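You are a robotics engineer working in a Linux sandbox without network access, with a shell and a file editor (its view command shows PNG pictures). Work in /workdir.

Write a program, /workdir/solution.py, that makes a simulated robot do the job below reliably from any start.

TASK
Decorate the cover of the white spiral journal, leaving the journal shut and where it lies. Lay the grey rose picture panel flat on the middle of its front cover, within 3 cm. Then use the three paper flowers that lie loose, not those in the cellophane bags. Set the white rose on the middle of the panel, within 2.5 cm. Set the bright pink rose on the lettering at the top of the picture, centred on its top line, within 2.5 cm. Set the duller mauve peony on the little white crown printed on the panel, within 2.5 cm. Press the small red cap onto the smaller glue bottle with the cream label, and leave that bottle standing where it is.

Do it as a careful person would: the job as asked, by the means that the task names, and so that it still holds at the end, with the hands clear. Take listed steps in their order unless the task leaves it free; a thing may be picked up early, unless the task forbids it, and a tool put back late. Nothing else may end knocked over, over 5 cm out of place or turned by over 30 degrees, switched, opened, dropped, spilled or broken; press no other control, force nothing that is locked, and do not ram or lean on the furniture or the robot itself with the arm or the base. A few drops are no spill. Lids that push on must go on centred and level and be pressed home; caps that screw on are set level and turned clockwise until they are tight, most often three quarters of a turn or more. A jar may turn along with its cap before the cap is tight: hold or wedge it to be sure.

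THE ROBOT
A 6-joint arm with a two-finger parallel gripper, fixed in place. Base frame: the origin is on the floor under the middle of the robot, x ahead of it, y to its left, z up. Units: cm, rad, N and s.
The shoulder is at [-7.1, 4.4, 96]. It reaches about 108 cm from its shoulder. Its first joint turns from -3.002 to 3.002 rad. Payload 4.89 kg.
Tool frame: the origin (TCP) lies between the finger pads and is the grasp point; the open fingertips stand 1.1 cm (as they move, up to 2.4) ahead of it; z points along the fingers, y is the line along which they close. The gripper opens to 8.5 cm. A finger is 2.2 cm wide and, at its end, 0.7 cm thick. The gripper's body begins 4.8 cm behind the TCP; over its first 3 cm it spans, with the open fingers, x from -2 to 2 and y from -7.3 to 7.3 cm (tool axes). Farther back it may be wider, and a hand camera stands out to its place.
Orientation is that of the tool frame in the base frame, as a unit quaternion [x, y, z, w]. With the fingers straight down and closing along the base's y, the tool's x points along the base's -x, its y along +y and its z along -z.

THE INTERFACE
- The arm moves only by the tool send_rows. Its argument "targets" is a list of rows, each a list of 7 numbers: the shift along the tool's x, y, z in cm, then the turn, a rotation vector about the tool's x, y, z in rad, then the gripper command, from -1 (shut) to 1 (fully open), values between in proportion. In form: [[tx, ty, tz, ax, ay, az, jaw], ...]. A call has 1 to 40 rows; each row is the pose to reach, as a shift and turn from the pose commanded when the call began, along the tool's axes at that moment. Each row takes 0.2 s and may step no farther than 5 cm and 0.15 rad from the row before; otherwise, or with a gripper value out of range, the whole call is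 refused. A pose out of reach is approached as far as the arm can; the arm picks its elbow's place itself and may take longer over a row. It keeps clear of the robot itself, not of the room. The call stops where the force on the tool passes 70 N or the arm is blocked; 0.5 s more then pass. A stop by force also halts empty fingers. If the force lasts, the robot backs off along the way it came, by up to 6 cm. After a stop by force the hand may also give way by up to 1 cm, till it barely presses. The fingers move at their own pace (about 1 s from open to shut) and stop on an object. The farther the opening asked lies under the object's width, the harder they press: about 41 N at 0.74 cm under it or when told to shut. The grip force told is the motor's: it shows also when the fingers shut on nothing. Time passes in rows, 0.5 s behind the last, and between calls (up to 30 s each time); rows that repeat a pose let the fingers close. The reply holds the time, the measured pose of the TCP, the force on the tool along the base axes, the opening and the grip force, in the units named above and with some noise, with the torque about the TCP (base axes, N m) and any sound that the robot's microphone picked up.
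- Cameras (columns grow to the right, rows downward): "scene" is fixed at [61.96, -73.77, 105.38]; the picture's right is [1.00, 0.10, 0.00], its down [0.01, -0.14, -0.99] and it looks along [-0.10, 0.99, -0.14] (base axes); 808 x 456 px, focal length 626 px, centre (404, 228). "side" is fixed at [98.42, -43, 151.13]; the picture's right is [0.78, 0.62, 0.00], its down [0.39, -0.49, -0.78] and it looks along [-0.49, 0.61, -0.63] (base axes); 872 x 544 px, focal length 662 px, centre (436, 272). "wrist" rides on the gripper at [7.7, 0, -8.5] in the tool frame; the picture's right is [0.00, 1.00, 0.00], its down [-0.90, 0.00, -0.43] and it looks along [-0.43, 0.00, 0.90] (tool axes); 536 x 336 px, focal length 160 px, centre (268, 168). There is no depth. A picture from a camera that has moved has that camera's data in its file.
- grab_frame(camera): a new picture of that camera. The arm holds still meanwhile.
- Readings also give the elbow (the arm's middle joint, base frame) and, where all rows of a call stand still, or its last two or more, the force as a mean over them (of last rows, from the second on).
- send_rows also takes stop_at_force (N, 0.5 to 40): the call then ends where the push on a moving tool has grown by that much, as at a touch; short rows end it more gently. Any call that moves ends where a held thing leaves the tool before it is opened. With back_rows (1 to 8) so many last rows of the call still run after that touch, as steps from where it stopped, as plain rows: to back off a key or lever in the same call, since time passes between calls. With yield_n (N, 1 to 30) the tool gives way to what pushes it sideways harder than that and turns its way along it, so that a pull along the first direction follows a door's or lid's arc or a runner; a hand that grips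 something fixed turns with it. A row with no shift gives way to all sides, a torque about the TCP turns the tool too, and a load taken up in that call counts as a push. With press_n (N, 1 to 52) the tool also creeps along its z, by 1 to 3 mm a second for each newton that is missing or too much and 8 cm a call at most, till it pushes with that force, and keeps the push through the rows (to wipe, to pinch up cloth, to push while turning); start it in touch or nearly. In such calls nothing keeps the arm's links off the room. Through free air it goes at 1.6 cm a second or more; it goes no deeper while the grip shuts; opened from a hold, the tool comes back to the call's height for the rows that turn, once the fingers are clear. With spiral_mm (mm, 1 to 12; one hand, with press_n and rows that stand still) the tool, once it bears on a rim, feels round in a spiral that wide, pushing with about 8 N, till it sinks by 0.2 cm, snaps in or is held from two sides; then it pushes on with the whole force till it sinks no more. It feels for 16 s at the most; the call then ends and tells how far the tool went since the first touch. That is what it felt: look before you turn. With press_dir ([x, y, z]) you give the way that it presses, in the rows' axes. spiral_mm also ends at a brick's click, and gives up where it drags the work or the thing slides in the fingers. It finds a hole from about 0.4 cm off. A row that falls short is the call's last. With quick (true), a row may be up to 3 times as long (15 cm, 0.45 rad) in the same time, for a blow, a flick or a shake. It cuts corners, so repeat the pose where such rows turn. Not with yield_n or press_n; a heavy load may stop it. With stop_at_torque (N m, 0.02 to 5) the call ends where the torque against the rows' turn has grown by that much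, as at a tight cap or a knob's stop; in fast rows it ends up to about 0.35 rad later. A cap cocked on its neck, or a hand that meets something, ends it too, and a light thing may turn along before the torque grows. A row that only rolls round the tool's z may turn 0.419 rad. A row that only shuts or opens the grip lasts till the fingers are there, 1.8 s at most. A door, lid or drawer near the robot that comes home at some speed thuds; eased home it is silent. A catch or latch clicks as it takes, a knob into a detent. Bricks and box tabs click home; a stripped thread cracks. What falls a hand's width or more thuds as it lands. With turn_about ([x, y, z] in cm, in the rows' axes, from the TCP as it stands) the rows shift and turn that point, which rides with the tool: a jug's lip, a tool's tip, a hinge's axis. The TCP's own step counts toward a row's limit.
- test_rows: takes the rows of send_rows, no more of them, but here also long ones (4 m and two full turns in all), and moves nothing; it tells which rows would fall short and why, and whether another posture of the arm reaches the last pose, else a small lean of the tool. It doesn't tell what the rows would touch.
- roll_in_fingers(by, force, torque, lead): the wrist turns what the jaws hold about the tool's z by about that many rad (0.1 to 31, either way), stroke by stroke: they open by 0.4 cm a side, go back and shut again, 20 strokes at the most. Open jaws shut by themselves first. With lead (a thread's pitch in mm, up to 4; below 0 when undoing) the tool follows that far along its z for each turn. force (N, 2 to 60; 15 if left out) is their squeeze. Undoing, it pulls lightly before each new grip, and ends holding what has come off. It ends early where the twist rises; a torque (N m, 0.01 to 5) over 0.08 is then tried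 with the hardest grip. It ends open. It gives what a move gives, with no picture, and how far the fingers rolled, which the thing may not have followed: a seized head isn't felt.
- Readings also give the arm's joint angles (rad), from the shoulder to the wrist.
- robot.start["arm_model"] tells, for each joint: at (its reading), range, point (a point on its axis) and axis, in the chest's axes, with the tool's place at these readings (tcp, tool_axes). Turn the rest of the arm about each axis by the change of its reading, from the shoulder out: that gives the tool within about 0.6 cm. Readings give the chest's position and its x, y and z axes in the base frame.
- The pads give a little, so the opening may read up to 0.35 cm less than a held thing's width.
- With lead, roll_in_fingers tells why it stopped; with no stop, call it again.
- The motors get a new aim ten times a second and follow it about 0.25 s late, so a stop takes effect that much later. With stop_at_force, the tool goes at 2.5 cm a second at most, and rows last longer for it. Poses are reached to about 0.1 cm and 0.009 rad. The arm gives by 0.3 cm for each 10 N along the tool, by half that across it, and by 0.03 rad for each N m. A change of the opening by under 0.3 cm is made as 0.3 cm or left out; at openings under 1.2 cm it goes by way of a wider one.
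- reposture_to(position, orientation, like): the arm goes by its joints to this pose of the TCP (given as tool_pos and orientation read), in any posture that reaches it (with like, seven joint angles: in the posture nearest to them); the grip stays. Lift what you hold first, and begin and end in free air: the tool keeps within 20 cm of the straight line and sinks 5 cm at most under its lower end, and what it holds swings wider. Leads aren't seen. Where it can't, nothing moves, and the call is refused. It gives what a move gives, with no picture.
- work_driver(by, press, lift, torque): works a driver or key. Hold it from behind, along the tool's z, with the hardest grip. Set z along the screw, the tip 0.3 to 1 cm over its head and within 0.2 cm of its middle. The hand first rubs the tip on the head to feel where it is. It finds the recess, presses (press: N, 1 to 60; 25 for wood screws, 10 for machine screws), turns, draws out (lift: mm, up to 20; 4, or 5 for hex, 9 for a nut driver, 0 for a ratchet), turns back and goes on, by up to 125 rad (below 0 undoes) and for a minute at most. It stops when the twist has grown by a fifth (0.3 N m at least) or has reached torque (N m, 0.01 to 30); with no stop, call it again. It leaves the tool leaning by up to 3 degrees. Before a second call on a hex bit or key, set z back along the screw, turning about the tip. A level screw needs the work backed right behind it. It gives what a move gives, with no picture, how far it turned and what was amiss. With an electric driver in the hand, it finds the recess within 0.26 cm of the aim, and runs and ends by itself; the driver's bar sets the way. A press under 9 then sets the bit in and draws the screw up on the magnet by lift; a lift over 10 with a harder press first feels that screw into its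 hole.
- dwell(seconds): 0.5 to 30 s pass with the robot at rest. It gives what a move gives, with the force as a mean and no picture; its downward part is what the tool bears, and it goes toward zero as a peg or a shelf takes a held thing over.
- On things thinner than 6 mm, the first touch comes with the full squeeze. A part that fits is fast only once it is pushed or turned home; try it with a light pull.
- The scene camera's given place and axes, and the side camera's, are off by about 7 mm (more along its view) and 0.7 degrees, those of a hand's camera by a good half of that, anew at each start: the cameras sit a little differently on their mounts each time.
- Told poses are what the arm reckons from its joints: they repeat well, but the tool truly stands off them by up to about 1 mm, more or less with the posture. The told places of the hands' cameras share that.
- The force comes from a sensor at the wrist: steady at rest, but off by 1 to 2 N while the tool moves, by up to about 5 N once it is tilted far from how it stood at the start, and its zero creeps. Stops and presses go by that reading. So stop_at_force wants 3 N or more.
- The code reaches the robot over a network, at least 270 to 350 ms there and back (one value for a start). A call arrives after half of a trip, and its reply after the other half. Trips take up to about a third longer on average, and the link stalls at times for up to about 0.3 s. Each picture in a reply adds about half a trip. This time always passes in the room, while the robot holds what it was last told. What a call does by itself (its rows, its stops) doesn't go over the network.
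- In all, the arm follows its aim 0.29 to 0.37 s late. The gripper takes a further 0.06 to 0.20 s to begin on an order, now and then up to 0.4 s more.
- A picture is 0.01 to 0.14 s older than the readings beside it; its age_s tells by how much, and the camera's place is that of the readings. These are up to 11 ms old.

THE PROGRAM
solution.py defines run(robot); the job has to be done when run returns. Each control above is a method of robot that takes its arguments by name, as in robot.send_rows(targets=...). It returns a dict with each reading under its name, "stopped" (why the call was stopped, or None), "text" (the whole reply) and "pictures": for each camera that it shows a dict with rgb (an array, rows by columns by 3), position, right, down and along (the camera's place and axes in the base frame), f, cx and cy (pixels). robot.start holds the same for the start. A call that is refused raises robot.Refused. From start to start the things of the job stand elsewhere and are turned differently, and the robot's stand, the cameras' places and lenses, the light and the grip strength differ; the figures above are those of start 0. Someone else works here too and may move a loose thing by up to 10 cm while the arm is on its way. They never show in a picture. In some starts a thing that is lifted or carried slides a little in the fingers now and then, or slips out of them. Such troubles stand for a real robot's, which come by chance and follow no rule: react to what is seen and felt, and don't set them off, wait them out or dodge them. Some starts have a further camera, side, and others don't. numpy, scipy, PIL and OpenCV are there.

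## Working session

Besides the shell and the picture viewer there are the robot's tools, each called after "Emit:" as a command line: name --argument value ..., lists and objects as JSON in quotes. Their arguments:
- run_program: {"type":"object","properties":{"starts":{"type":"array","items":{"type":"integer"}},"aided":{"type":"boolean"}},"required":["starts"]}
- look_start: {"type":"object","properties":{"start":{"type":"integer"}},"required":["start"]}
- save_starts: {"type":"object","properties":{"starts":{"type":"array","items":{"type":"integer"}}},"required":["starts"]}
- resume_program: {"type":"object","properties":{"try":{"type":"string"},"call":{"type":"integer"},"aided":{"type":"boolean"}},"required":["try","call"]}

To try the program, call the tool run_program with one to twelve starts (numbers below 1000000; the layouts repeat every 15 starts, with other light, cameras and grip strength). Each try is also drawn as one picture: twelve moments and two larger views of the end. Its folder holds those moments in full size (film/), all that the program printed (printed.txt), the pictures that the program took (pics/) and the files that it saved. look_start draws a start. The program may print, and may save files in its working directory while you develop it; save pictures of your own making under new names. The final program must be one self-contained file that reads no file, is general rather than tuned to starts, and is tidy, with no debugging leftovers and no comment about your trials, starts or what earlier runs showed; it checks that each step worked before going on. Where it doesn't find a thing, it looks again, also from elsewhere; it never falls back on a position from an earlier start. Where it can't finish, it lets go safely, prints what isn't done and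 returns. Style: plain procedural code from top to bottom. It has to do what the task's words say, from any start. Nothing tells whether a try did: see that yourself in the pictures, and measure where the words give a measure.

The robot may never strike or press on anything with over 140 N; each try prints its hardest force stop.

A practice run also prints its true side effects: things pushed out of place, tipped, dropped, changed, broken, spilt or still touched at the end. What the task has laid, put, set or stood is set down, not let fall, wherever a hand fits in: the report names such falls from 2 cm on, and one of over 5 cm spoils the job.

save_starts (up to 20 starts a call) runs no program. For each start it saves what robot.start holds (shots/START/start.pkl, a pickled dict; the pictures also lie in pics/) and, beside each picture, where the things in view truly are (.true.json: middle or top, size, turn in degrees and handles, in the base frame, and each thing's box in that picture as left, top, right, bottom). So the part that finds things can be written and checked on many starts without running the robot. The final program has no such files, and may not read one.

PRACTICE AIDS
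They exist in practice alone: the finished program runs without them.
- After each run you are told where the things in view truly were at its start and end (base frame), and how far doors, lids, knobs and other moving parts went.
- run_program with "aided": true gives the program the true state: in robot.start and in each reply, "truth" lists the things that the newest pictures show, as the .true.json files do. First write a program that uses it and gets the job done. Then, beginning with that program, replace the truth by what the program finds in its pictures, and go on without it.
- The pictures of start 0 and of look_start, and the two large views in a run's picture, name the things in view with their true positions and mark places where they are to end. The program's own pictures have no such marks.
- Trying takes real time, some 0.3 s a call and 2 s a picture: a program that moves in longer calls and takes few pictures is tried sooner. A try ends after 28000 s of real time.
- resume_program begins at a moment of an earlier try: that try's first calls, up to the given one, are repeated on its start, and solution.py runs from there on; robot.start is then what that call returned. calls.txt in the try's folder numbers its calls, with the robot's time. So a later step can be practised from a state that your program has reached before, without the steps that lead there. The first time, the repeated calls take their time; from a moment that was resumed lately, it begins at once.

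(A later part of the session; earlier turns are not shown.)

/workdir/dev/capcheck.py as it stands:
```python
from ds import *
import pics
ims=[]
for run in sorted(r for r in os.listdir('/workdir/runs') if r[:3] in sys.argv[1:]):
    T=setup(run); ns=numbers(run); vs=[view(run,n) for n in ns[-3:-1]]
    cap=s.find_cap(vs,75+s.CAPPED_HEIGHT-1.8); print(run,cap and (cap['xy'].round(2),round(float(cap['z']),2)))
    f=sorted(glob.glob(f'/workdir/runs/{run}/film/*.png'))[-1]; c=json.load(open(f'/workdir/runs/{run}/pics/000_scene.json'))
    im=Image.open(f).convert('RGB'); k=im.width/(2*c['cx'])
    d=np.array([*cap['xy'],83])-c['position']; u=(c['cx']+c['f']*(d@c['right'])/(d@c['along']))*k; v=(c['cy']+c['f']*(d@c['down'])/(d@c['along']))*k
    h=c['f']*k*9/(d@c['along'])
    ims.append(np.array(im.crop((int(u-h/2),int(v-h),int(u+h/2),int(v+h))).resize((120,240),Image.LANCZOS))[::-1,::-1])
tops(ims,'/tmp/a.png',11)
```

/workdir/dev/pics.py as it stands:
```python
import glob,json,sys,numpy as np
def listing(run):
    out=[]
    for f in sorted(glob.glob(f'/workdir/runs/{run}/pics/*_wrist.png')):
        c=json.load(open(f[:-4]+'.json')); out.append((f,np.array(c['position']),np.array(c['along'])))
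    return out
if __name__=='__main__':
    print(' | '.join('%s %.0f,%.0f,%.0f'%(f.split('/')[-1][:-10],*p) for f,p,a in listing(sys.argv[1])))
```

```bash
cd /workdir && cat dev/parts/1_head.py dev/parts/2_motion.py && cat dev/exp_repick.py dev/exp.sh dev/final.sh && diff runs/081_start2030/solution.py solution.py
```

```text
"""Decorate the white journal with the picture panel and three paper flowers, then cap the glue.

Everything is found with the wrist camera, which is first calibrated against the table top.
Lengths are in cm in the base frame; angles are in rad.
"""
import cv2
import numpy as np
from scipy import ndimage, optimize
from scipy.spatial.transform import Rotation

UP = np.array([0.0, 0.0, 1.0])
FULL_OPEN = 8.5
GRIP_STEP = 0.32
FINGER_CORNER = np.array([1.1, 0.0, 2.4])
WRIST_ROLL = 2.5
ARM_AXIS = np.array([6.0, 0.0])

# Sizes of the things; heights count from the table top.
MAT_HEIGHT = 0.2
COVER_HEIGHT = 2.0
PANEL_THICKNESS = 0.1
PANEL_HALF_LENGTH = 7.0
OVERHANG = 4.5
BARE_STRIP = 24.0
LONG_SLIDE = 16.0
SHORT_SLIDE = 6.0
CAP_HEIGHT = 2.8
CAP_PINCH = 1.05
CAP_LYING_TILT = np.radians(96.5)
CAP_ROOM = 19.0
NOZZLE_HEIGHT = 11.3
CAPPED_HEIGHT = 12.1

# Radius of the head, tint (red and blue over green), place on the panel (up, left) and the miss allowed there.
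FLOWERS = {
    'white rose': dict(radius=1.70, tint=1.02, place=(0.3, 0.0), slack=1.5),
    'pink rose': dict(radius=1.68, tint=1.23, place=(4.9, 0.0), slack=1.4),
    'mauve peony': dict(radius=1.50, tint=1.11, place=(-3.45, -2.55), slack=0.75),
}

# Hand places that take in the whole table: x, y, z, heading and tilt in degrees.
SURVEY = [(38, 0, 110, 0, 0), (52, 5, 108, -70, 0), (56, 15, 108, 10, 15), (42, 48, 108, 0, -5),
          (52, 42, 103, 110, 0), (72, 38, 100, -55, 0), (80, 40, 98, 25, 10), (84, 20, 100, 10, 26)]

# The two arm postures: fingers down, and wrist flipped for a level pinch.
DOWN_JOINTS = [0.2, 0.1, 0.0, 1.7, 1.8, 1.57, 0.2]
LEVEL_JOINTS = [0.6, 0.3, 0.0, 1.6, -0.1, -0.85, -1.9]
DOWN_STATION = np.array([55.0, 22.0, 105.0])
LEVEL_STATION = np.array([40.0, 58.0, 108.0])
PINCH_HEADING = np.radians(35)
PINCH_LANE = (52.0, 60.0)

S = {}  # the robot, its last readings and what has been measured so far


class Trouble(Exception):
    """A step did not work out as planned."""


# ---------------------------------------------------------------- geometry

def unit(angle):
    return np.array([np.cos(angle), np.sin(angle)])


def turned(xy, angle):
    c, s = np.cos(angle), np.sin(angle)
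    return np.asarray(xy, float) @ np.array([[c, s], [-s, c]])


def wrapped(angle):
    return (angle + np.pi) % (2 * np.pi) - np.pi


def distance(a, b):
    return np.linalg.norm(np.asarray(a)[:2] - np.asarray(b)[:2])


def at_height(xy, z):
    return np.array([xy[0], xy[1], z])


def about(axis, angle):
    return Rotation.from_euler(axis, angle).as_matrix()


def direction(start, end):
    return np.arctan2(end[1] - start[1], end[0] - start[0])


def outward(p):
    return direction(ARM_AXIS, p)


def hand(heading, tilt=0.0):
    """Fingers down with the camera behind them, tilted toward the heading."""
    return about('z', heading) @ about('y', -tilt) @ np.diag([-1.0, 1.0, -1.0])


def hand_at(p, heading, tilt=0.0):
    """The same, leaning outward just as far as the arm needs to reach p."""
    beyond = distance(p, ARM_AXIS) - 91.2 + 0.009 * (p[2] - 77) ** 2
    lean = np.arcsin(np.clip(beyond / 22.5, 0, 0.6)) - tilt * np.cos(heading - outward(p))
    axis = np.append(unit(outward(p) - np.pi / 2), 0)
    return Rotation.from_rotvec(axis * max(lean, 0) * (beyond > 0)).as_matrix() @ hand(heading, tilt)


def level_hand(heading, tilt=np.pi / 2):
    """Fingers pointing along the heading, one above the other."""
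    return hand(heading, tilt) @ about('z', np.pi / 2)


def finger_drop(R, width):
    """How far the lowest corner of a fingertip lies under the TCP."""
    ahead = np.sqrt(5.7 ** 2 - (width / 2 - 0.63) ** 2) - 3.27
    return -R[2, 2] * ahead + 1.1 * abs(R[2, 0]) + (width / 2 + 0.5) * abs(R[2, 1])


# ---------------------------------------------------------------- motion

def note(reply):
    S['reply'] = reply
    S['p'] = np.array(reply['tool_pos'], float)
    S['R'] = Rotation.from_quat(reply['orientation']).as_matrix()
    return reply


def send(rows, **options):
    jaw = 2 * S['width'] / FULL_OPEN - 1
    targets = [[float(v) for v in (*row, jaw)] for row in rows]
    return note(S['robot'].send_rows(targets=targets, **options))


def remaining(p, R):
    """Shift and turn from the present pose to (p, R), along the tool's axes."""
    return S['R'].T @ (p - S['p']), Rotation.from_matrix(S['R'].T @ R).as_rotvec()


def stroke(p, R=None, step=4.5, turn=0.14, **options):
    """One call along the straight line toward the pose."""
    shift, spin = remaining(p, S['R'] if R is None else R)
    n = int(max(np.linalg.norm(shift) / step, np.linalg.norm(spin) / turn)) + 1
    return send([np.r_[shift, spin] * k / n for k in range(1, min(n, 40) + 1)], **options)


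def move(p, R=None, step=4.5, turn=0.14, within=0.5):
    """Go to the pose in free air and make sure that the hand got there."""
    R = S['R'] if R is None else R
    for _ in range(4):
        stopped = stroke(p, R, step, turn)['stopped'] or ''
        if stopped: dev('STOP', S['p'], S['reply']['gripper_width'], S['reply']['grip_force'], stopped)  # DEV
        if stopped and 'left the tool' not in stopped:
            raise Trouble('the hand was stopped: ' + stopped)
        if stopped and S['held']:
            check_hold()
        miss, twist = (np.linalg.norm(v) for v in remaining(p, R))
        if miss < within and twist < 0.03:
            return
    if miss > 0.6 or twist > 0.05:
        raise Trouble('the hand cannot reach %s' % np.round(p, 1))


def fly(p, heading, tilt=0.0, **options):
    """Move with the fingers down, turning the way round that the wrist can."""
    now = wrapped(direction(S['R'][:, 0], [0, 0]) - outward(S['p']))
    then = wrapped(heading - outward(p))
    if abs(then - now) > 2.3:
        half = (S['p'] + p) / 2
        move(half, hand_at(half, outward(half) + (now + then) / 2), **options)
    move(p, hand_at(p, heading, tilt), **options)


def rise(z, **options):
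    """Go straight up to at least this height."""
    if S['p'][2] < z - 0.5:
        p = at_height(S['p'], z)
        move(p, S['R'] if S['level'] else hand_at(p, direction(S['R'][:, 0], [0, 0])), **options)


def travel(p, heading, tilt=0.0):
    """Reach a place above the table; long ways pass over the bottles."""
    safe, far = S['table'] + 19, distance(p, S['p']) > 4
    rise(safe if far else min(safe, p[2]))
    if far and p[2] < safe - 0.5:
        fly(at_height(p, safe), heading, tilt)
    fly(p, heading, tilt)


def grip(width):
    S['width'] = width
    return send([np.zeros(6)])


def settled():
    return send([np.zeros(6)] * 2)


def pushes_back(force=0.35):
    """Whether the grip force passes this level in one of a few readings."""
    return any(settled()['grip_force'] > force for _ in range(6))


def holding():
    """Whether something is between the fingers; a soft hold that has gone slack is tightened once."""
    if S['width'] == 0:
        return settled()['gripper_width'] > PANEL_THICKNESS / 2
    if pushes_back():
        return True
    dev('   tighten')  # DEV
    grip(S['width'] - GRIP_STEP)
    return pushes_back()


def take(name, opening, retreat, height=9):
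    """Remember where a thing was gripped, at what height to bring it back there and how to get clear of it."""
    S['held'] = dict(name=name, p=S['p'], R=S['R'], opening=opening, retreat=retreat, height=height)
    S['taken'].add(name)
    check_hold()


def check_hold():
    name = S['held']['name']
    S['last_seen'][name] = (S['p'] + 2.4 * S['R'][:, 2])[:2]
    if not holding():
        dev('   LOST', name, S['p'], S['reply']['gripper_width'], S['reply']['grip_force'], truth(name))  # DEV
        raise Trouble('the %s is not in the fingers' % name)
    dev('   hold', name, S['p'], S['reply']['gripper_width'], S['reply']['grip_force'], truth(name))  # DEV


def release(opening):
    S['held'] = None
    grip(opening)


def touch_down(depth, force=3):
    """Sink until the hand feels something; tell whether it did."""
    return 'force' in (stroke(S['p'] - depth * UP, step=0.5, stop_at_force=force)['stopped'] or '')


def change_posture(level):
    """Flip the wrist between the fingers-down posture and the one for a level pinch."""
    if S['level'] == level:
        return
    stations = {False: (DOWN_STATION, hand(0), DOWN_JOINTS),
                True: (LEVEL_STATION, level_hand(np.radians(80), np.radians(70)), LEVEL_JOINTS)}
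    rise(S['table'] + 19)
    if level:
        fly(DOWN_STATION, 0)
    else:
        move(*stations[True][:2])
    p, R, joints = stations[level]
    note(S['robot'].reposture_to(position=p.tolist(), orientation=Rotation.from_matrix(R).as_quat().tolist(),
                                 like=joints))
    S['level'] = level


array=np.array
def run(robot):
    init(robot); S.update(table=75.0, edge=28.0, bottle=np.array([52.8, 13.9]), height_felt=True, mount=np.array([0.3791383760882816, -0.7122734022246916, -0.08248785075274415, 0.0007178626001598024, -0.0012283778080459016, -0.00676267973463417]),
        cover={'xy': array([96.07290322, 22.1155549 ]), 'yaw': np.float64(-0.004714762547196827), 'z': 77.0}, panel={'xy': array([96.5472487 , 21.47435008]), 'yaw': np.float64(0.020903235120242947), 'z': 77.1})
    S['cover_view'] = view_cover()
    for k in range(4):
        try:
            pick_from_cover('pink rose', {'white rose': array([96.77751596, 21.57053695]), 'pink rose': array([95.71610242, 27.85631318])}); dev('heading', np.degrees(S['grips'][-1][1]))
            move(S['p'] + 2.3 * UP, step=2); check_hold(); let_go()
        except Trouble as t:
            dev('TROUBLE', t); let_go()
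#!/bin/sh
# build solution.py with the run() from stdin appended
cd /workdir && cat dev/parts/[1-9]_*.py > solution.py && cat dev/exp_base.py - >> solution.py
#!/bin/sh
# solution.py without the development lines
cd /workdir && cat dev/parts/[1-5]_*.py | grep -v '# DEV$' > solution.py && python3 -c "import solution"
954,957c954,956
<     """Lower the fingers round a flower, deeper if it has got away before, and take it if it is still there."""
<     R = hand_at(at_height(xy, floor + 7), heading)
<     gap = 0.15 if grips_tried(xy) else 0.35
<     p = at_height(xy - 1.8 * R[:2, 2], floor + gap + finger_drop(R, 1.6 * FLOWERS[name]['radius']))
---
>     """Lower the fingers round a flower and take it; if it has got away before, feel for the floor to grip it low."""
>     R, tries = hand_at(at_height(xy, floor + 7), heading), len(grips_tried(xy))
>     p = at_height(xy - 1.8 * R[:2, 2], floor + 0.22 + finger_drop(R, 1.6 * FLOWERS[name]['radius']))
962,964c961,965
<     if touch_down(S['p'][2] - p[2]) and S['p'][2] > p[2] + 0.25:
<         move(p + 4 * UP, R, step=2)
<         raise Trouble('a finger came down on the %s or beside it' % name)
---
>     if touch_down(S['p'][2] - p[2] + (1 if tries or on_cover(xy) else 0)):
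>         if S['p'][2] > p[2] + 0.3 and tries < 3:
>             move(p + 4 * UP, R, step=2)
>             raise Trouble('a finger came down on the %s or beside it' % name)
>         move(S['p'] + 0.42 * UP)
```

```bash
cd /workdir/dev && sed -i "s/        move(S\['p'\] + 0.42 \* UP)/        move(S['p'] + 0.22 * UP)/" parts/5_steps.py && grep -n "0.22" parts/5_steps.py && sh exp.sh < exp_repick.py && cat exp_base.py && ls ../runs | tail -8
```

```text
274:    p = at_height(xy - 1.8 * R[:2, 2], floor + 0.22 + finger_drop(R, 1.6 * FLOWERS[name]['radius']))
284:        move(S['p'] + 0.22 * UP)


def init(robot):
    S.clear()
    S.update(robot=robot, width=FULL_OPEN, level=False, held=None, mount=np.zeros(6), height_felt=False,
             swing=-1, last_seen={}, missed=[], grips=[], taken=set(), done=set())
    note(robot.start)


def true(key):
    for t in S['robot'].grab_frame(camera='wrist')['truth']:
        if t['name'].startswith(key): return t


def true_panel():
    t = true('rose picture')
    return dict(xy=np.array(t['centre'][:2]), yaw=wrapped(np.radians(t['yaw'] + 90)), z=t['centre'][2])



def cap_setup(robot):
    init(robot); grip(FULL_OPEN)
    S['survey'] = survey(); S['table'] = 75.0; S['pairs'] = pair_features(S['survey']); calibrate(75.0)
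    S['edge'] = find_table_edge(S['survey'], (50, 50)); S['bottle'] = find_bottle(S['survey'])

080_start2024
081_start2026
081_start2027
081_start2028
081_start2029
081_start2030
082_start2029
083_start2029
```

Emit:
resume_program --try "081_start2029" --call 247 --aided true

```text
start 2029: the program ran to its end; ended at 639 s after 160 calls; force stops 0; side effects: none; picture: runs/084_start2029/film.png
truly, at the start (base frame, cm): rose picture panel middle [44.6, 53.1, 75.1], turned -90.0 degrees; front of the white journal top [96.0, 21.2, 77.0], turned -90.0 degrees; full-blown white paper rose middle [82.9, 37.5, 76.0], turned -90.0 degrees; full-blown pink paper rose middle [83.7, 40.8, 76.0], turned -90.0 degrees; back of the picture panel, along its top edge top [50.0, 53.1, 75.0], turned 90.0 degrees; paper peony middle [72.9, 37.6, 76.0], turned -90.0 degrees; lower right corner of the picture panel top [41.0, 50.3, 75.1], turned -90.0 degrees; paper glue bottle middle [52.8, 13.9, 80.6], turned 124.0 degrees; red nozzle cap middle [49.0, -5.0, 76.4], turned -90.0 degrees; ivory paper rosebud middle [70.6, -2.6, 75.7], turned -12.0 degrees; small pale pink paper rose middle [71.6, -5.1, 75.9], turned 89.0 degrees; small pale pink paper rose middle [72.8, -2.2, 75.9], turned -120.0 degrees; tacky glue bottle middle [72.0, -28.0, 81.5], turned 85.0 degrees; pale pink paper rosebud middle [73.9, -4.2, 75.8], turned 155.0 degrees; small pale pink paper rose middle [75.0, -6.2, 75.9], turned 96.0 degrees; small pale pink paper rose middle [74.6, -1.2, 76.4], turned 119.0 degrees
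truly, at the end (base frame, cm): rose picture panel middle [96.8, 21.3, 77.1], turned -90.0 degrees; front of the white journal top [96.3, 21.0, 77.0], turned -91.0 degrees; full-blown white paper rose middle [97.2, 21.4, 78.0], turned -155.0 degrees; full-blown pink paper rose middle [95.9, 27.6, 77.8], turned -162.0 degrees; back of the picture panel, along its top edge top [102.1, 21.3, 77.0], turned 90.0 degrees; paper peony middle [72.9, 37.6, 76.0], turned -90.0 degrees; lower right corner of the picture panel top [93.1, 18.5, 77.2], turned -90.0 degrees; paper glue bottle middle [52.8, 13.9, 80.6], turned 124.0 degrees; white journal cover middle [96.3, 21.8, 76.9], turned to -0.0 degrees (shut 0.0, open 180.0); first chipboard page of the white journal middle [96.3, 22.0, 76.7], turned to -0.0 degrees (shut 0.0, open 180.0); second chipboard page of the white journal middle [96.3, 22.1, 76.5], turned to -0.0 degrees (shut 0.0, open 180.0); third chipboard page of the white journal middle [96.3, 22.0, 76.3], turned to -0.0 degrees (shut 0.0, open 180.0); fourth chipboard page of the white journal middle [96.3, 22.0, 76.2], turned to -0.0 degrees (shut 0.0, open 180.0); fifth chipboard page of the white journal middle [96.3, 22.1, 76.0], turned to -0.0 degrees (shut 0.0, open 180.0); sixth chipboard page of the white journal middle [96.3, 22.0, 75.8], turned to -0.0 degrees (shut 0.0, open 180.0); seventh chipboard page of the white journal middle [96.3, 22.0, 75.7], turned to -0.0 degrees (shut 0.0, open 180.0)
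truly, parts that move: white journal cover turns from 0 (shut) to 180 (open) degrees: -0 at the start, -0 to -0 on the way, -0 at the end; first chipboard page of the white journal turns from 0 (shut) to 180 (open) degrees: -0 at the start, -0 to -0 on the way, -0 at the end; second chipboard page of the white journal turns from 0 (shut) to 180 (open) degrees: -0 at the start, -0 to -0 on the way, -0 at the end; third chipboard page of the white journal turns from 0 (shut) to 180 (open) degrees: -0 at the start, -0 to -0 on the way, -0 at the end; fourth chipboard page of the white journal turns from 0 (shut) to 180 (open) degrees: -0 at the start, -0 to -0 on the way, -0 at the end; fifth chipboard page of the white journal turns from 0 (shut) to 180 (open) degrees: -0 at the start, -0 to -0 on the way, -0 at the end; sixth chipboard page of the white journal turns from 0 (shut) to 180 (open) degrees: -0 at the start, -0 to -0 on the way, -0 at the end; seventh chipboard page of the white journal turns from 0 (shut) to 180 (open) degrees: -0 at the start, -0 to -0 on the way, -0 at the end
```

```bash
cd /workdir && cut -c1-230 runs/084_start2029/printed.txt | grep -v "close " | tail -60
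```

```text
(no output)
```

```bash
cd /workdir && ls -la runs/084_start2029 && cat dev/show.sh && cat dev/parts/9_dev.py
```

```text
total 1504
drwxr-xr-x   4 agent agent    4096 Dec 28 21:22 .
drwxr-xr-x 179 agent agent    4096 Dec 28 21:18 ..
-rw-r--r--   1 agent agent    8846 Jan  1  1970 calls.txt
-rw-r--r--   1 agent agent    2253 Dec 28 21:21 dev.txt
drwxr-xr-x   2 agent agent    4096 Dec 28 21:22 film
-rw-r--r--   1 agent agent 1440182 Jan  1  1970 film.png
drwxr-xr-x   2 agent agent    4096 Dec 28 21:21 pics
-rw-r--r--   1 agent agent       0 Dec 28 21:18 printed.txt
-rw-r--r--   1 agent agent   61841 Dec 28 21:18 solution.py
#!/bin/sh
cat /workdir/runs/$1/dev.txt | sed 's/np.float64//g; s/array//g; s/\([0-9]\.[0-9][0-9]\)[0-9]*/\1/g' | grep -v -E "${2:-cap \[|spots|bottle 0| cal | edge }" | cut -c1-190


def dev(*a):  # DEV
    with open('dev.txt', 'a') as f: print('%5.0f' % S['reply']['t'], *a, file=f)  # DEV


def truth(name):  # DEV
    if 'truth' not in S['robot'].start: return ''  # DEV
    key = {'panel': 'rose picture', 'white rose': 'full-blown white', 'pink rose': 'full-blown pink', 'mauve peony': 'paper peony', 'cap': 'red nozzle', 'bottle': 'paper glue', 'card': 'card sheet'}[name]  # DEV
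    for t in S['robot'].grab_frame(camera='wrist')['truth']:  # DEV
        if t['name'].startswith(key): return 'TRUE %s yaw %s tilt %s foot %s' % (t['centre'], t.get('yaw'), t.get('tilt'), t.get('foot_top_z', [0])[0])  # DEV
```

```bash
cd /workdir && sh dev/show.sh 084_start2029 "close "
```

```text
  436  touched [95.49 27.72 79.42] [95.47 27.78 79.83]
  437  grasp pink rose [95.49 27.74 79.64] [0.4, 0.1, 0.1] TRUE [95.8, 27.8, 77.8] yaw -153.0 tilt 0 foot 77.0
  452    hold pink rose [95.5  27.7  79.65] 2.91 0.5 TRUE [95.8, 27.7, 77.8] yaw -156.0 tilt 0 foot 77.0
  452 heading 17.24
  456    hold pink rose [95.47 27.7  81.93] 2.91 1.4 TRUE [95.8, 27.7, 80.1] yaw -156.0 tilt 0 foot 79.3
  475  touched [95.52 27.77 79.42] [95.47 27.78 79.98]
  476  grasp pink rose [95.5  27.78 79.67] [0.8, -0.1, 0.3] TRUE [95.8, 27.8, 77.8] yaw -156.0 tilt 0 foot 77.0
  491    hold pink rose [95.48 27.81 79.76] 2.75 2.3 TRUE [95.9, 27.8, 77.8] yaw -159.0 tilt 2 foot 77.0
  491 heading 65.24
  493 STOP [95.48 27.86 81.96] 2.96 0.1 stopped in row 2: the held thing left the tool; the commanded pose is now the measured one
  501    tighten
  510    LOST pink rose [95.47 27.86 81.94] 2.56 0.0 TRUE [95.8, 27.7, 77.8] yaw -156.0 tilt 0 foot 77.0
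  510 TROUBLE the pink rose is not in the fingers
  519    tighten
  544  touched [95.47 27.76 79.59] [95.47 27.78 79.98]
  546  grasp pink rose [95.47 27.78 79.81] [0.1, 0.2, 0.4] TRUE [95.8, 27.7, 77.8] yaw -156.0 tilt 0 foot 77.0
  560    hold pink rose [95.48 27.79 79.93] 2.8 3.7 TRUE [95.9, 27.7, 77.8] yaw -160.0 tilt 2 foot 77.0
  560 heading -30.75
  562 STOP [95.44 27.78 82.08] 2.96 0.0 stopped in row 2: the held thing left the tool; the commanded pose is now the measured one
  570    tighten
  580    LOST pink rose [95.44 27.78 82.08] 2.56 0.1 TRUE [95.9, 27.7, 77.8] yaw -161.0 tilt 0 foot 77.0
  580 TROUBLE the pink rose is not in the fingers
  588    tighten
  611  touched [95.43 27.76 79.61] [95.47 27.78 79.95]
  612  grasp pink rose [95.42 27.75 79.8 ] [0.4, 0.6, 0.4] TRUE [95.9, 27.7, 77.8] yaw -161.0 tilt 0 foot 77.0
  627    hold pink rose [95.42 27.75 79.83] 2.75 1.9 TRUE [95.8, 27.7, 77.8] yaw -161.0 tilt 1 foot 77.0
  627 heading -69.75
  630    hold pink rose [95.41 27.75 82.12] 2.75 2.0 TRUE [95.8, 27.6, 80.1] yaw -161.0 tilt 1 foot 79.3
```

```bash
cd /workdir && sh dev/final.sh && cp solution.py dev/solution_085.py && wc -l solution.py && grep -n "DEV\|truth" solution.py
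```

```text
1313 solution.py
```

Emit:
run_program --starts '[2031,2032,2033,2034,2035,2036]'

```text
start 2031: the program ran to its end; ended at 440 s after 249 calls; force stops 0; side effects: none; picture: runs/085_start2031/film.png
truly, at the start (base frame, cm): rose picture panel middle [41.0, 52.8, 75.1], turned -90.0 degrees; front of the white journal top [96.0, 21.2, 77.0], turned -90.0 degrees; full-blown white paper rose middle [82.9, 37.5, 76.0], turned -90.0 degrees; full-blown pink paper rose middle [83.7, 40.8, 76.0], turned -90.0 degrees; back of the picture panel, along its top edge top [46.4, 52.8, 75.0], turned 90.0 degrees; paper peony middle [64.4, 36.9, 76.0], turned -90.0 degrees; lower right corner of the picture panel top [37.4, 50.0, 75.1], turned -90.0 degrees; paper glue bottle middle [36.1, 0.0, 80.6], turned -90.0 degrees; card sheet middle [70.9, 21.1, 75.2], its own corners [[56.7, 31.8, 75.2], [57.2, 9.8, 75.2], [85.2, 10.4, 75.2], [84.6, 32.4, 75.2]], 100% lying open; craft mat middle [79.2, 15.9, 75.1], turned -90.0 degrees; lace border strip middle [80.2, 13.0, 75.3], its own corners [[82.9, 18.4, 75.3], [74.4, 11.7, 75.3], [77.5, 7.7, 75.3], [86.0, 14.4, 75.3]], 100% lying open; ivory paper rosebud middle [70.6, -2.6, 75.7], turned -12.0 degrees; small pale pink paper rose middle [74.6, -1.2, 76.4], turned 119.0 degrees; small pale pink paper rose middle [72.8, -2.2, 75.9], turned -120.0 degrees; red nozzle cap middle [49.0, -5.0, 76.4], turned -90.0 degrees; small ivory paper rose middle [76.3, -0.4, 75.8], turned 30.0 degrees
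truly, at the end (base frame, cm): rose picture panel middle [96.1, 21.3, 77.1], turned -90.0 degrees; front of the white journal top [96.0, 21.2, 77.0], turned -90.0 degrees; full-blown white paper rose middle [96.5, 20.9, 78.0], turned -127.0 degrees; full-blown pink paper rose middle [101.1, 21.3, 78.0], turned -157.0 degrees; back of the picture panel, along its top edge top [101.5, 21.3, 77.0], turned 90.0 degrees; paper peony middle [92.6, 17.0, 78.0], turned -88.0 degrees; lower right corner of the picture panel top [92.4, 18.6, 77.2], turned -90.0 degrees; paper glue bottle middle [36.0, -0.1, 80.6], turned -89.0 degrees; white journal cover middle [96.0, 22.0, 76.9], turned to -0.0 degrees (shut 0.0, open 180.0); first chipboard page of the white journal middle [96.0, 22.2, 76.7], turned to -0.0 degrees (shut 0.0, open 180.0); second chipboard page of the white journal middle [96.0, 22.2, 76.5], turned to -0.0 degrees (shut 0.0, open 180.0); third chipboard page of the white journal middle [96.0, 22.2, 76.3], turned to -0.0 degrees (shut 0.0, open 180.0); fourth chipboard page of the white journal middle [96.0, 22.2, 76.2], turned to -0.0 degrees (shut 0.0, open 180.0); fifth chipboard page of the white journal middle [96.0, 22.2, 76.0], turned to -0.0 degrees (shut 0.0, open 180.0); sixth chipboard page of the white journal middle [96.0, 22.2, 75.8], turned to -0.0 degrees (shut 0.0, open 180.0); seventh chipboard page of the white journal middle [96.0, 22.2, 75.7], turned to -0.0 degrees (shut 0.0, open 180.0)
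truly, parts that move: white journal cover turns from 0 (shut) to 180 (open) degrees: -0 at the start, -0 to -0 on the way, -0 at the end; first chipboard page of the white journal turns from 0 (shut) to 180 (open) degrees: -0 at the start, -0 to -0 on the way, -0 at the end; second chipboard page of the white journal turns from 0 (shut) to 180 (open) degrees: -0 at the start, -0 to -0 on the way, -0 at the end; third chipboard page of the white journal turns from 0 (shut) to 180 (open) degrees: -0 at the start, -0 to -0 on the way, -0 at the end; fourth chipboard page of the white journal turns from 0 (shut) to 180 (open) degrees: -0 at the start, -0 to -0 on the way, -0 at the end; fifth chipboard page of the white journal turns from 0 (shut) to 180 (open) degrees: -0 at the start, -0 to -0 on the way, -0 at the end; sixth chipboard page of the white journal turns from 0 (shut) to 180 (open) degrees: -0 at the start, -0 to -0 on the way, -0 at the end; seventh chipboard page of the white journal turns from 0 (shut) to 180 (open) degrees: -0 at the start, -0 to -0 on the way, -0 at the end
All done.

start 2032: the program ran to its end; ended at 433 s after 253 calls; force stops 0; side effects: none; picture: runs/085_start2032/film.png
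truly, at the start (base frame, cm): rose picture panel middle [40.1, 54.9, 75.1], turned -90.0 degrees; front of the white journal top [96.0, 21.2, 77.0], turned -90.0 degrees; full-blown white paper rose middle [82.9, 37.5, 76.0], turned -90.0 degrees; full-blown pink paper rose middle [83.7, 40.8, 76.0], turned -90.0 degrees; back of the picture panel, along its top edge top [45.5, 54.9, 75.0], turned 90.0 degrees; paper peony middle [92.4, 37.4, 76.0], turned -90.0 degrees; lower right corner of the picture panel top [36.5, 52.1, 75.1], turned -90.0 degrees; paper glue bottle middle [31.0, 13.0, 80.6], turned -178.0 degrees
truly, at the end (base frame, cm): rose picture panel middle [95.9, 21.4, 77.1], turned -89.0 degrees; front of the white journal top [96.0, 21.2, 77.0], turned -90.0 degrees; full-blown white paper rose middle [96.2, 21.3, 78.0], turned -126.0 degrees; full-blown pink paper rose middle [100.9, 21.3, 78.0], turned -168.0 degrees; back of the picture panel, along its top edge top [101.3, 21.4, 77.0], turned 91.0 degrees; paper peony middle [91.3, 17.1, 78.0], turned -121.0 degrees; lower right corner of the picture panel top [92.3, 18.5, 77.2], turned -89.0 degrees; paper glue bottle middle [31.1, 13.1, 80.6], turned -178.0 degrees; white journal cover middle [96.0, 22.0, 76.9], turned to -0.0 degrees (shut 0.0, open 180.0); second chipboard page of the white journal middle [96.0, 22.2, 76.5], turned to -0.0 degrees (shut 0.0, open 180.0); third chipboard page of the white journal middle [96.0, 22.2, 76.3], turned to -0.0 degrees (shut 0.0, open 180.0); fourth chipboard page of the white journal middle [96.0, 22.2, 76.2], turned to -0.0 degrees (shut 0.0, open 180.0); fifth chipboard page of the white journal middle [96.0, 22.2, 76.0], turned to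 -0.0 degrees (shut 0.0, open 180.0); sixth chipboard page of the white journal middle [96.0, 22.2, 75.8], turned to -0.0 degrees (shut 0.0, open 180.0); seventh chipboard page of the white journal middle [96.0, 22.2, 75.7], turned to -0.0 degrees (shut 0.0, open 180.0); eighth chipboard page of the white journal middle [96.0, 22.2, 75.5], turned to -0.0 degrees (shut 0.0, open 180.0)
truly, parts that move: white journal cover turns from 0 (shut) to 180 (open) degrees: -0 at the start, -0 to -0 on the way, -0 at the end; second chipboard page of the white journal turns from 0 (shut) to 180 (open) degrees: -0 at the start, -0 to -0 on the way, -0 at the end; third chipboard page of the white journal turns from 0 (shut) to 180 (open) degrees: -0 at the start, -0 to -0 on the way, -0 at the end; fourth chipboard page of the white journal turns from 0 (shut) to 180 (open) degrees: -0 at the start, -0 to -0 on the way, -0 at the end; fifth chipboard page of the white journal turns from 0 (shut) to 180 (open) degrees: -0 at the start, -0 to -0 on the way, -0 at the end; sixth chipboard page of the white journal turns from 0 (shut) to 180 (open) degrees: -0 at the start, -0 to -0 on the way, -0 at the end; seventh chipboard page of the white journal turns from 0 (shut) to 180 (open) degrees: -0 at the start, -0 to -0 on the way, -0 at the end; eighth chipboard page of the white journal turns from 0 (shut) to 180 (open) degrees: -0 at the start, -0 to -0 on the way, -0 at the end
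All done.

start 2033: the program ran to its end; ended at 456 s after 250 calls; force stops 0; side effects: none; picture: runs/085_start2033/film.png
truly, at the start (base frame, cm): rose picture panel middle [38.4, 49.5, 75.1], turned -90.0 degrees; front of the white journal top [96.0, 16.2, 77.0], turned -90.0 degrees; full-blown white paper rose middle [82.9, 32.5, 76.0], turned -90.0 degrees; full-blown pink paper rose middle [83.7, 35.8, 76.0], turned -90.0 degrees; back of the picture panel, along its top edge top [43.8, 49.5, 75.0], turned 90.0 degrees; paper peony middle [66.9, 35.1, 76.0], turned -90.0 degrees; lower right corner of the picture panel top [34.8, 46.7, 75.1], turned -90.0 degrees; paper glue bottle middle [41.9, 9.1, 80.6], turned 149.0 degrees; white card offcut middle [57.5, 53.0, 75.0], its own corners [[57.2, 58.0, 75.0], [56.5, 48.0, 75.0], [57.9, 48.0, 75.0], [58.6, 57.9, 75.0]], 100% lying open; black card offcut middle [61.5, 52.0, 75.0], its own corners [[59.5, 57.1, 75.0], [61.8, 46.5, 75.0], [63.5, 46.9, 75.0], [61.3, 57.5, 75.0]], 100% lying open
truly, at the end (base frame, cm): rose picture panel middle [96.0, 16.4, 77.1], turned -89.0 degrees; front of the white journal top [96.0, 16.2, 77.0], turned -90.0 degrees; full-blown white paper rose middle [96.3, 16.4, 78.0], turned -129.0 degrees; full-blown pink paper rose middle [100.9, 16.6, 78.0], turned -174.0 degrees; back of the picture panel, along its top edge top [101.3, 16.5, 77.0], turned 91.0 degrees; paper peony middle [93.2, 12.2, 78.0], turned -63.0 degrees; lower right corner of the picture panel top [92.4, 13.6, 77.2], turned -89.0 degrees; paper glue bottle middle [41.8, 8.9, 80.6], turned 149.0 degrees; white journal cover middle [96.0, 17.0, 76.9], turned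 to -0.0 degrees (shut 0.0, open 180.0); first chipboard page of the white journal middle [96.0, 17.2, 76.7], turned to -0.0 degrees (shut 0.0, open 180.0); second chipboard page of the white journal middle [96.0, 17.2, 76.5], turned to -0.0 degrees (shut 0.0, open 180.0); third chipboard page of the white journal middle [96.0, 17.2, 76.3], turned to -0.0 degrees (shut 0.0, open 180.0); fourth chipboard page of the white journal middle [96.0, 17.2, 76.2], turned to -0.0 degrees (shut 0.0, open 180.0); fifth chipboard page of the white journal middle [96.0, 17.2, 76.0], turned to -0.0 degrees (shut 0.0, open 180.0); sixth chipboard page of the white journal middle [96.0, 17.2, 75.8], turned to -0.0 degrees (shut 0.0, open 180.0); seventh chipboard page of the white journal middle [96.0, 17.2, 75.7], turned to -0.0 degrees (shut 0.0, open 180.0)
truly, parts that move: brown journal cover turns from 0 (shut) to 180 (open) degrees: -0 at the start, -0 to -0 on the way, -0 at the end; first chipboard page of the brown journal turns from 0 (shut) to 180 (open) degrees: -0 at the start, -0 to -0 on the way, -0 at the end; white journal cover turns from 0 (shut) to 180 (open) degrees: -0 at the start, -0 to -0 on the way, -0 at the end; first chipboard page of the white journal turns from 0 (shut) to 180 (open) degrees: -0 at the start, -0 to -0 on the way, -0 at the end; second chipboard page of the white journal turns from 0 (shut) to 180 (open) degrees: -0 at the start, -0 to -0 on the way, -0 at the end; third chipboard page of the white journal turns from 0 (shut) to 180 (open) degrees: -0 at the start, -0 to -0 on the way, -0 at the end; fourth chipboard page of the white journal turns from 0 (shut) to 180 (open) degrees: -0 at the start, -0 to -0 on the way, -0 at the end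; fifth chipboard page of the white journal turns from 0 (shut) to 180 (open) degrees: -0 at the start, -0 to -0 on the way, -0 at the end
Trouble: the white rose is no longer where it was seen
All done.

start 2034: the program ran to its end; ended at 446 s after 252 calls; force stops 0; side effects: none; picture: runs/085_start2034/film.png
truly, at the start (base frame, cm): rose picture panel middle [39.7, 52.6, 75.1], turned -90.0 degrees; front of the white journal top [96.0, 21.2, 77.0], turned -90.0 degrees; full-blown white paper rose middle [84.0, 35.3, 76.0], turned 48.0 degrees; full-blown pink paper rose middle [83.7, 40.8, 76.0], turned -90.0 degrees; back of the picture panel, along its top edge top [45.1, 52.6, 75.0], turned 90.0 degrees; paper peony middle [65.0, 40.5, 76.0], turned -90.0 degrees; lower right corner of the picture panel top [36.1, 49.8, 75.1], turned -90.0 degrees; paper glue bottle middle [43.7, -5.8, 80.6], turned -21.0 degrees; red nozzle cap middle [49.0, -5.0, 76.4], turned -90.0 degrees; tacky glue bottle middle [72.0, -28.0, 81.5], turned 85.0 degrees; small pale pink paper rose middle [71.6, -5.1, 75.9], turned 89.0 degrees; ivory paper rosebud middle [70.6, -2.6, 75.7], turned -12.0 degrees; small pale pink paper rose middle [75.0, -6.2, 75.9], turned 96.0 degrees; pale pink paper rosebud middle [73.9, -4.2, 75.8], turned 155.0 degrees; small pale pink paper rose middle [72.8, -2.2, 75.9], turned -120.0 degrees; small pale pink paper rose middle [74.6, -1.2, 76.4], turned 119.0 degrees
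truly, at the end (base frame, cm): rose picture panel middle [96.0, 21.5, 77.1], turned -90.0 degrees; front of the white journal top [96.0, 21.2, 77.0], turned -90.0 degrees; full-blown white paper rose middle [96.3, 21.6, 78.0], turned 65.0 degrees; full-blown pink paper rose middle [101.3, 21.4, 78.0], turned -161.0 degrees; back of the picture panel, along its top edge top [101.4, 21.5, 77.0], turned 90.0 degrees; paper peony middle [92.6, 17.0, 78.0], turned -90.0 degrees; lower right corner of the picture panel top [92.4, 18.7, 77.2], turned -90.0 degrees; paper glue bottle middle [43.7, -5.9, 80.6], turned -21.0 degrees; white journal cover middle [96.0, 22.0, 76.9], turned to -0.0 degrees (shut 0.0, open 180.0); first chipboard page of the white journal middle [96.0, 22.2, 76.7], turned to -0.0 degrees (shut 0.0, open 180.0); second chipboard page of the white journal middle [96.0, 22.2, 76.5], turned to -0.0 degrees (shut 0.0, open 180.0); third chipboard page of the white journal middle [96.0, 22.2, 76.3], turned to -0.0 degrees (shut 0.0, open 180.0); fourth chipboard page of the white journal middle [96.0, 22.2, 76.2], turned to -0.0 degrees (shut 0.0, open 180.0); fifth chipboard page of the white journal middle [96.0, 22.2, 76.0], turned to -0.0 degrees (shut 0.0, open 180.0); sixth chipboard page of the white journal middle [96.0, 22.2, 75.8], turned to -0.0 degrees (shut 0.0, open 180.0); seventh chipboard page of the white journal middle [96.0, 22.2, 75.7], turned to -0.0 degrees (shut 0.0, open 180.0)
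truly, parts that move: white journal cover turns from 0 (shut) to 180 (open) degrees: -0 at the start, -0 to -0 on the way, -0 at the end; first chipboard page of the white journal turns from 0 (shut) to 180 (open) degrees: -0 at the start, -0 to -0 on the way, -0 at the end; second chipboard page of the white journal turns from 0 (shut) to 180 (open) degrees: -0 at the start, -0 to -0 on the way, -0 at the end; third chipboard page of the white journal turns from 0 (shut) to 180 (open) degrees: -0 at the start, -0 to -0 on the way, -0 at the end; fourth chipboard page of the white journal turns from 0 (shut) to 180 (open) degrees: -0 at the start, -0 to -0 on the way, -0 at the end; fifth chipboard page of the white journal turns from 0 (shut) to 180 (open) degrees: -0 at the start, -0 to -0 on the way, -0 at the end; sixth chipboard page of the white journal turns from 0 (shut) to 180 (open) degrees: -0 at the start, -0 to -0 on the way, -0 at the end; seventh chipboard page of the white journal turns from 0 (shut) to 180 (open) degrees: -0 at the start, -0 to -0 on the way, -0 at the end
All done.

start 2035: the program ran to its end; ended at 448 s after 247 calls; force stops 0; side effects: none; picture: runs/085_start2035/film.png
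truly, at the start (base frame, cm): rose picture panel middle [46.0, 54.0, 75.1], turned -90.0 degrees; front of the white journal top [96.0, 21.2, 77.0], turned -90.0 degrees; full-blown white paper rose middle [82.9, 37.5, 76.0], turned -90.0 degrees; full-blown pink paper rose middle [83.7, 40.8, 76.0], turned -90.0 degrees; back of the picture panel, along its top edge top [51.4, 54.0, 75.0], turned 90.0 degrees; paper peony middle [60.4, 40.8, 76.0], turned -90.0 degrees; lower right corner of the picture panel top [42.4, 51.2, 75.1], turned -90.0 degrees; paper glue bottle middle [37.5, -8.1, 80.6], turned 132.0 degrees
truly, at the end (base frame, cm): rose picture panel middle [95.8, 21.4, 77.1], turned -90.0 degrees; front of the white journal top [96.0, 21.2, 77.0], turned -90.0 degrees; full-blown white paper rose middle [96.0, 21.3, 78.0], turned -126.0 degrees; full-blown pink paper rose middle [101.1, 21.1, 78.0], turned -168.0 degrees; back of the picture panel, along its top edge top [101.1, 21.5, 77.0], turned 90.0 degrees; paper peony middle [92.4, 16.9, 78.0], turned -91.0 degrees; lower right corner of the picture panel top [92.1, 18.6, 77.2], turned -90.0 degrees; paper glue bottle middle [37.4, -8.2, 80.6], turned 132.0 degrees; white journal cover middle [96.0, 22.0, 76.9], turned to -0.0 degrees (shut 0.0, open 180.0); first chipboard page of the white journal middle [96.0, 22.2, 76.7], turned to -0.0 degrees (shut 0.0, open 180.0); second chipboard page of the white journal middle [96.0, 22.2, 76.5], turned to -0.0 degrees (shut 0.0, open 180.0); third chipboard page of the white journal middle [96.0, 22.2, 76.3], turned to -0.0 degrees (shut 0.0, open 180.0); fourth chipboard page of the white journal middle [96.0, 22.2, 76.2], turned to -0.0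 degrees (shut 0.0, open 180.0); fifth chipboard page of the white journal middle [96.0, 22.2, 76.0], turned to -0.0 degrees (shut 0.0, open 180.0); sixth chipboard page of the white journal middle [96.0, 22.2, 75.8], turned to -0.0 degrees (shut 0.0, open 180.0); seventh chipboard page of the white journal middle [96.0, 22.2, 75.7], turned to -0.0 degrees (shut 0.0, open 180.0)
truly, parts that move: white journal cover turns from 0 (shut) to 180 (open) degrees: -0 at the start, -0 to -0 on the way, -0 at the end; first chipboard page of the white journal turns from 0 (shut) to 180 (open) degrees: -0 at the start, -0 to -0 on the way, -0 at the end; second chipboard page of the white journal turns from 0 (shut) to 180 (open) degrees: -0 at the start, -0 to -0 on the way, -0 at the end; third chipboard page of the white journal turns from 0 (shut) to 180 (open) degrees: -0 at the start, -0 to -0 on the way, -0 at the end; fourth chipboard page of the white journal turns from 0 (shut) to 180 (open) degrees: -0 at the start, -0 to -0 on the way, -0 at the end; fifth chipboard page of the white journal turns from 0 (shut) to 180 (open) degrees: -0 at the start, -0 to -0 on the way, -0 at the end; sixth chipboard page of the white journal turns from 0 (shut) to 180 (open) degrees: -0 at the start, -0 to -0 on the way, -0 at the end; seventh chipboard page of the white journal turns from 0 (shut) to 180 (open) degrees: -0 at the start, -0 to -0 on the way, -0 at the end
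All done.

start 2036: the program ran to its end; ended at 421 s after 238 calls; force stops 0; side effects: none; picture: runs/085_start2036/film.png
truly, at the start (base frame, cm): rose picture panel middle [37.3, 57.2, 75.1], turned -90.0 degrees; front of the white journal top [91.0, 26.2, 77.0], turned -90.0 degrees; full-blown white paper rose middle [77.9, 42.5, 76.0], turned -90.0 degrees; full-blown pink paper rose middle [78.7, 45.8, 76.0], turned -90.0 degrees; back of the picture panel, along its top edge top [42.7, 57.2, 75.0], turned 90.0 degrees; paper peony middle [61.3, 42.4, 76.0], turned -90.0 degrees; lower right corner of the picture panel top [33.7, 54.4, 75.1], turned -90.0 degrees; paper glue bottle middle [40.3, 7.2, 80.6], turned 61.0 degrees; ivory paper rosebud middle [65.6, 2.4, 75.7], turned -12.0 degrees; red nozzle cap middle [44.0, 0.0, 76.4], turned -90.0 degrees; small pale pink paper rose middle [67.8, 2.8, 75.9], turned -120.0 degrees; small pale pink paper rose middle [69.6, 3.8, 76.4], turned 119.0 degrees; small pale pink paper rose middle [66.6, -0.1, 75.9], turned 89.0 degrees; pale pink paper rosebud middle [68.9, 0.8, 75.8], turned 155.0 degrees; small ivory paper rose middle [71.3, 4.6, 75.8], turned 30.0 degrees; medium pale pink paper rose middle [71.0, 1.6, 76.0], turned -117.0 degrees
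truly, at the end (base frame, cm): rose picture panel middle [91.7, 26.5, 77.1], turned -89.0 degrees; front of the white journal top [91.0, 26.2, 77.0], turned -90.0 degrees; full-blown white paper rose middle [92.2, 26.3, 78.0], turned -97.0 degrees; full-blown pink paper rose middle [96.5, 26.5, 78.0], turned -167.0 degrees; back of the picture panel, along its top edge top [97.1, 26.6, 77.0], turned 91.0 degrees; paper peony middle [86.6, 22.5, 78.0], turned -142.0 degrees; lower right corner of the picture panel top [88.1, 23.6, 77.2], turned -89.0 degrees; paper glue bottle middle [40.1, 7.3, 80.6], turned 60.0 degrees; white journal cover middle [91.0, 27.0, 76.9], turned to -0.0 degrees (shut 0.0, open 180.0); first chipboard page of the white journal middle [91.0, 27.2, 76.7], turned to -0.0 degrees (shut 0.0, open 180.0); second chipboard page of the white journal middle [91.0, 27.2, 76.5], turned to -0.0 degrees (shut 0.0, open 180.0); third chipboard page of the white journal middle [91.0, 27.2, 76.3], turned to -0.0 degrees (shut 0.0, open 180.0); fourth chipboard page of the white journal middle [91.0, 27.2, 76.2], turned to -0.0 degrees (shut 0.0, open 180.0); fifth chipboard page of the white journal middle [91.0, 27.2, 76.0], turned to -0.0 degrees (shut 0.0, open 180.0); sixth chipboard page of the white journal middle [91.0, 27.2, 75.8], turned to -0.0 degrees (shut 0.0, open 180.0); seventh chipboard page of the white journal middle [91.0, 27.2, 75.7], turned to -0.0 degrees (shut 0.0, open 180.0)
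truly, parts that move: white journal cover turns from 0 (shut) to 180 (open) degrees: -0 at the start, -0 to -0 on the way, -0 at the end; first chipboard page of the white journal turns from 0 (shut) to 180 (open) degrees: -0 at the start, -0 to -0 on the way, -0 at the end; second chipboard page of the white journal turns from 0 (shut) to 180 (open) degrees: -0 at the start, -0 to -0 on the way, -0 at the end; third chipboard page of the white journal turns from 0 (shut) to 180 (open) degrees: -0 at the start, -0 to -0 on the way, -0 at the end; fourth chipboard page of the white journal turns from 0 (shut) to 180 (open) degrees: -0 at the start, -0 to -0 on the way, -0 at the end; fifth chipboard page of the white journal turns from 0 (shut) to 180 (open) degrees: -0 at the start, -0 to -0 on the way, -0 at the end; sixth chipboard page of the white journal turns from 0 (shut) to 180 (open) degrees: -0 at the start, -0 to -0 on the way, -0 at the end; seventh chipboard page of the white journal turns from 0 (shut) to 180 (open) degrees: -0 at the start, -0 to -0 on the way, -0 at the end
All done.
```

```bash
cd /workdir/dev && python3 capcheck.py 085
```

```text
085_start2031 (array([36.02, -0.14]), 85.02)
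085_start2032 (array([30.99, 13.06]), 85.31)
085_start2033 (array([41.81,  8.93]), 84.99)
085_start2034 (array([43.74, -5.95]), 85.04)
085_start2035 (array([37.46, -8.32]), 85.14)
085_start2036 (array([39.89,  7.35]), 85.07)
```

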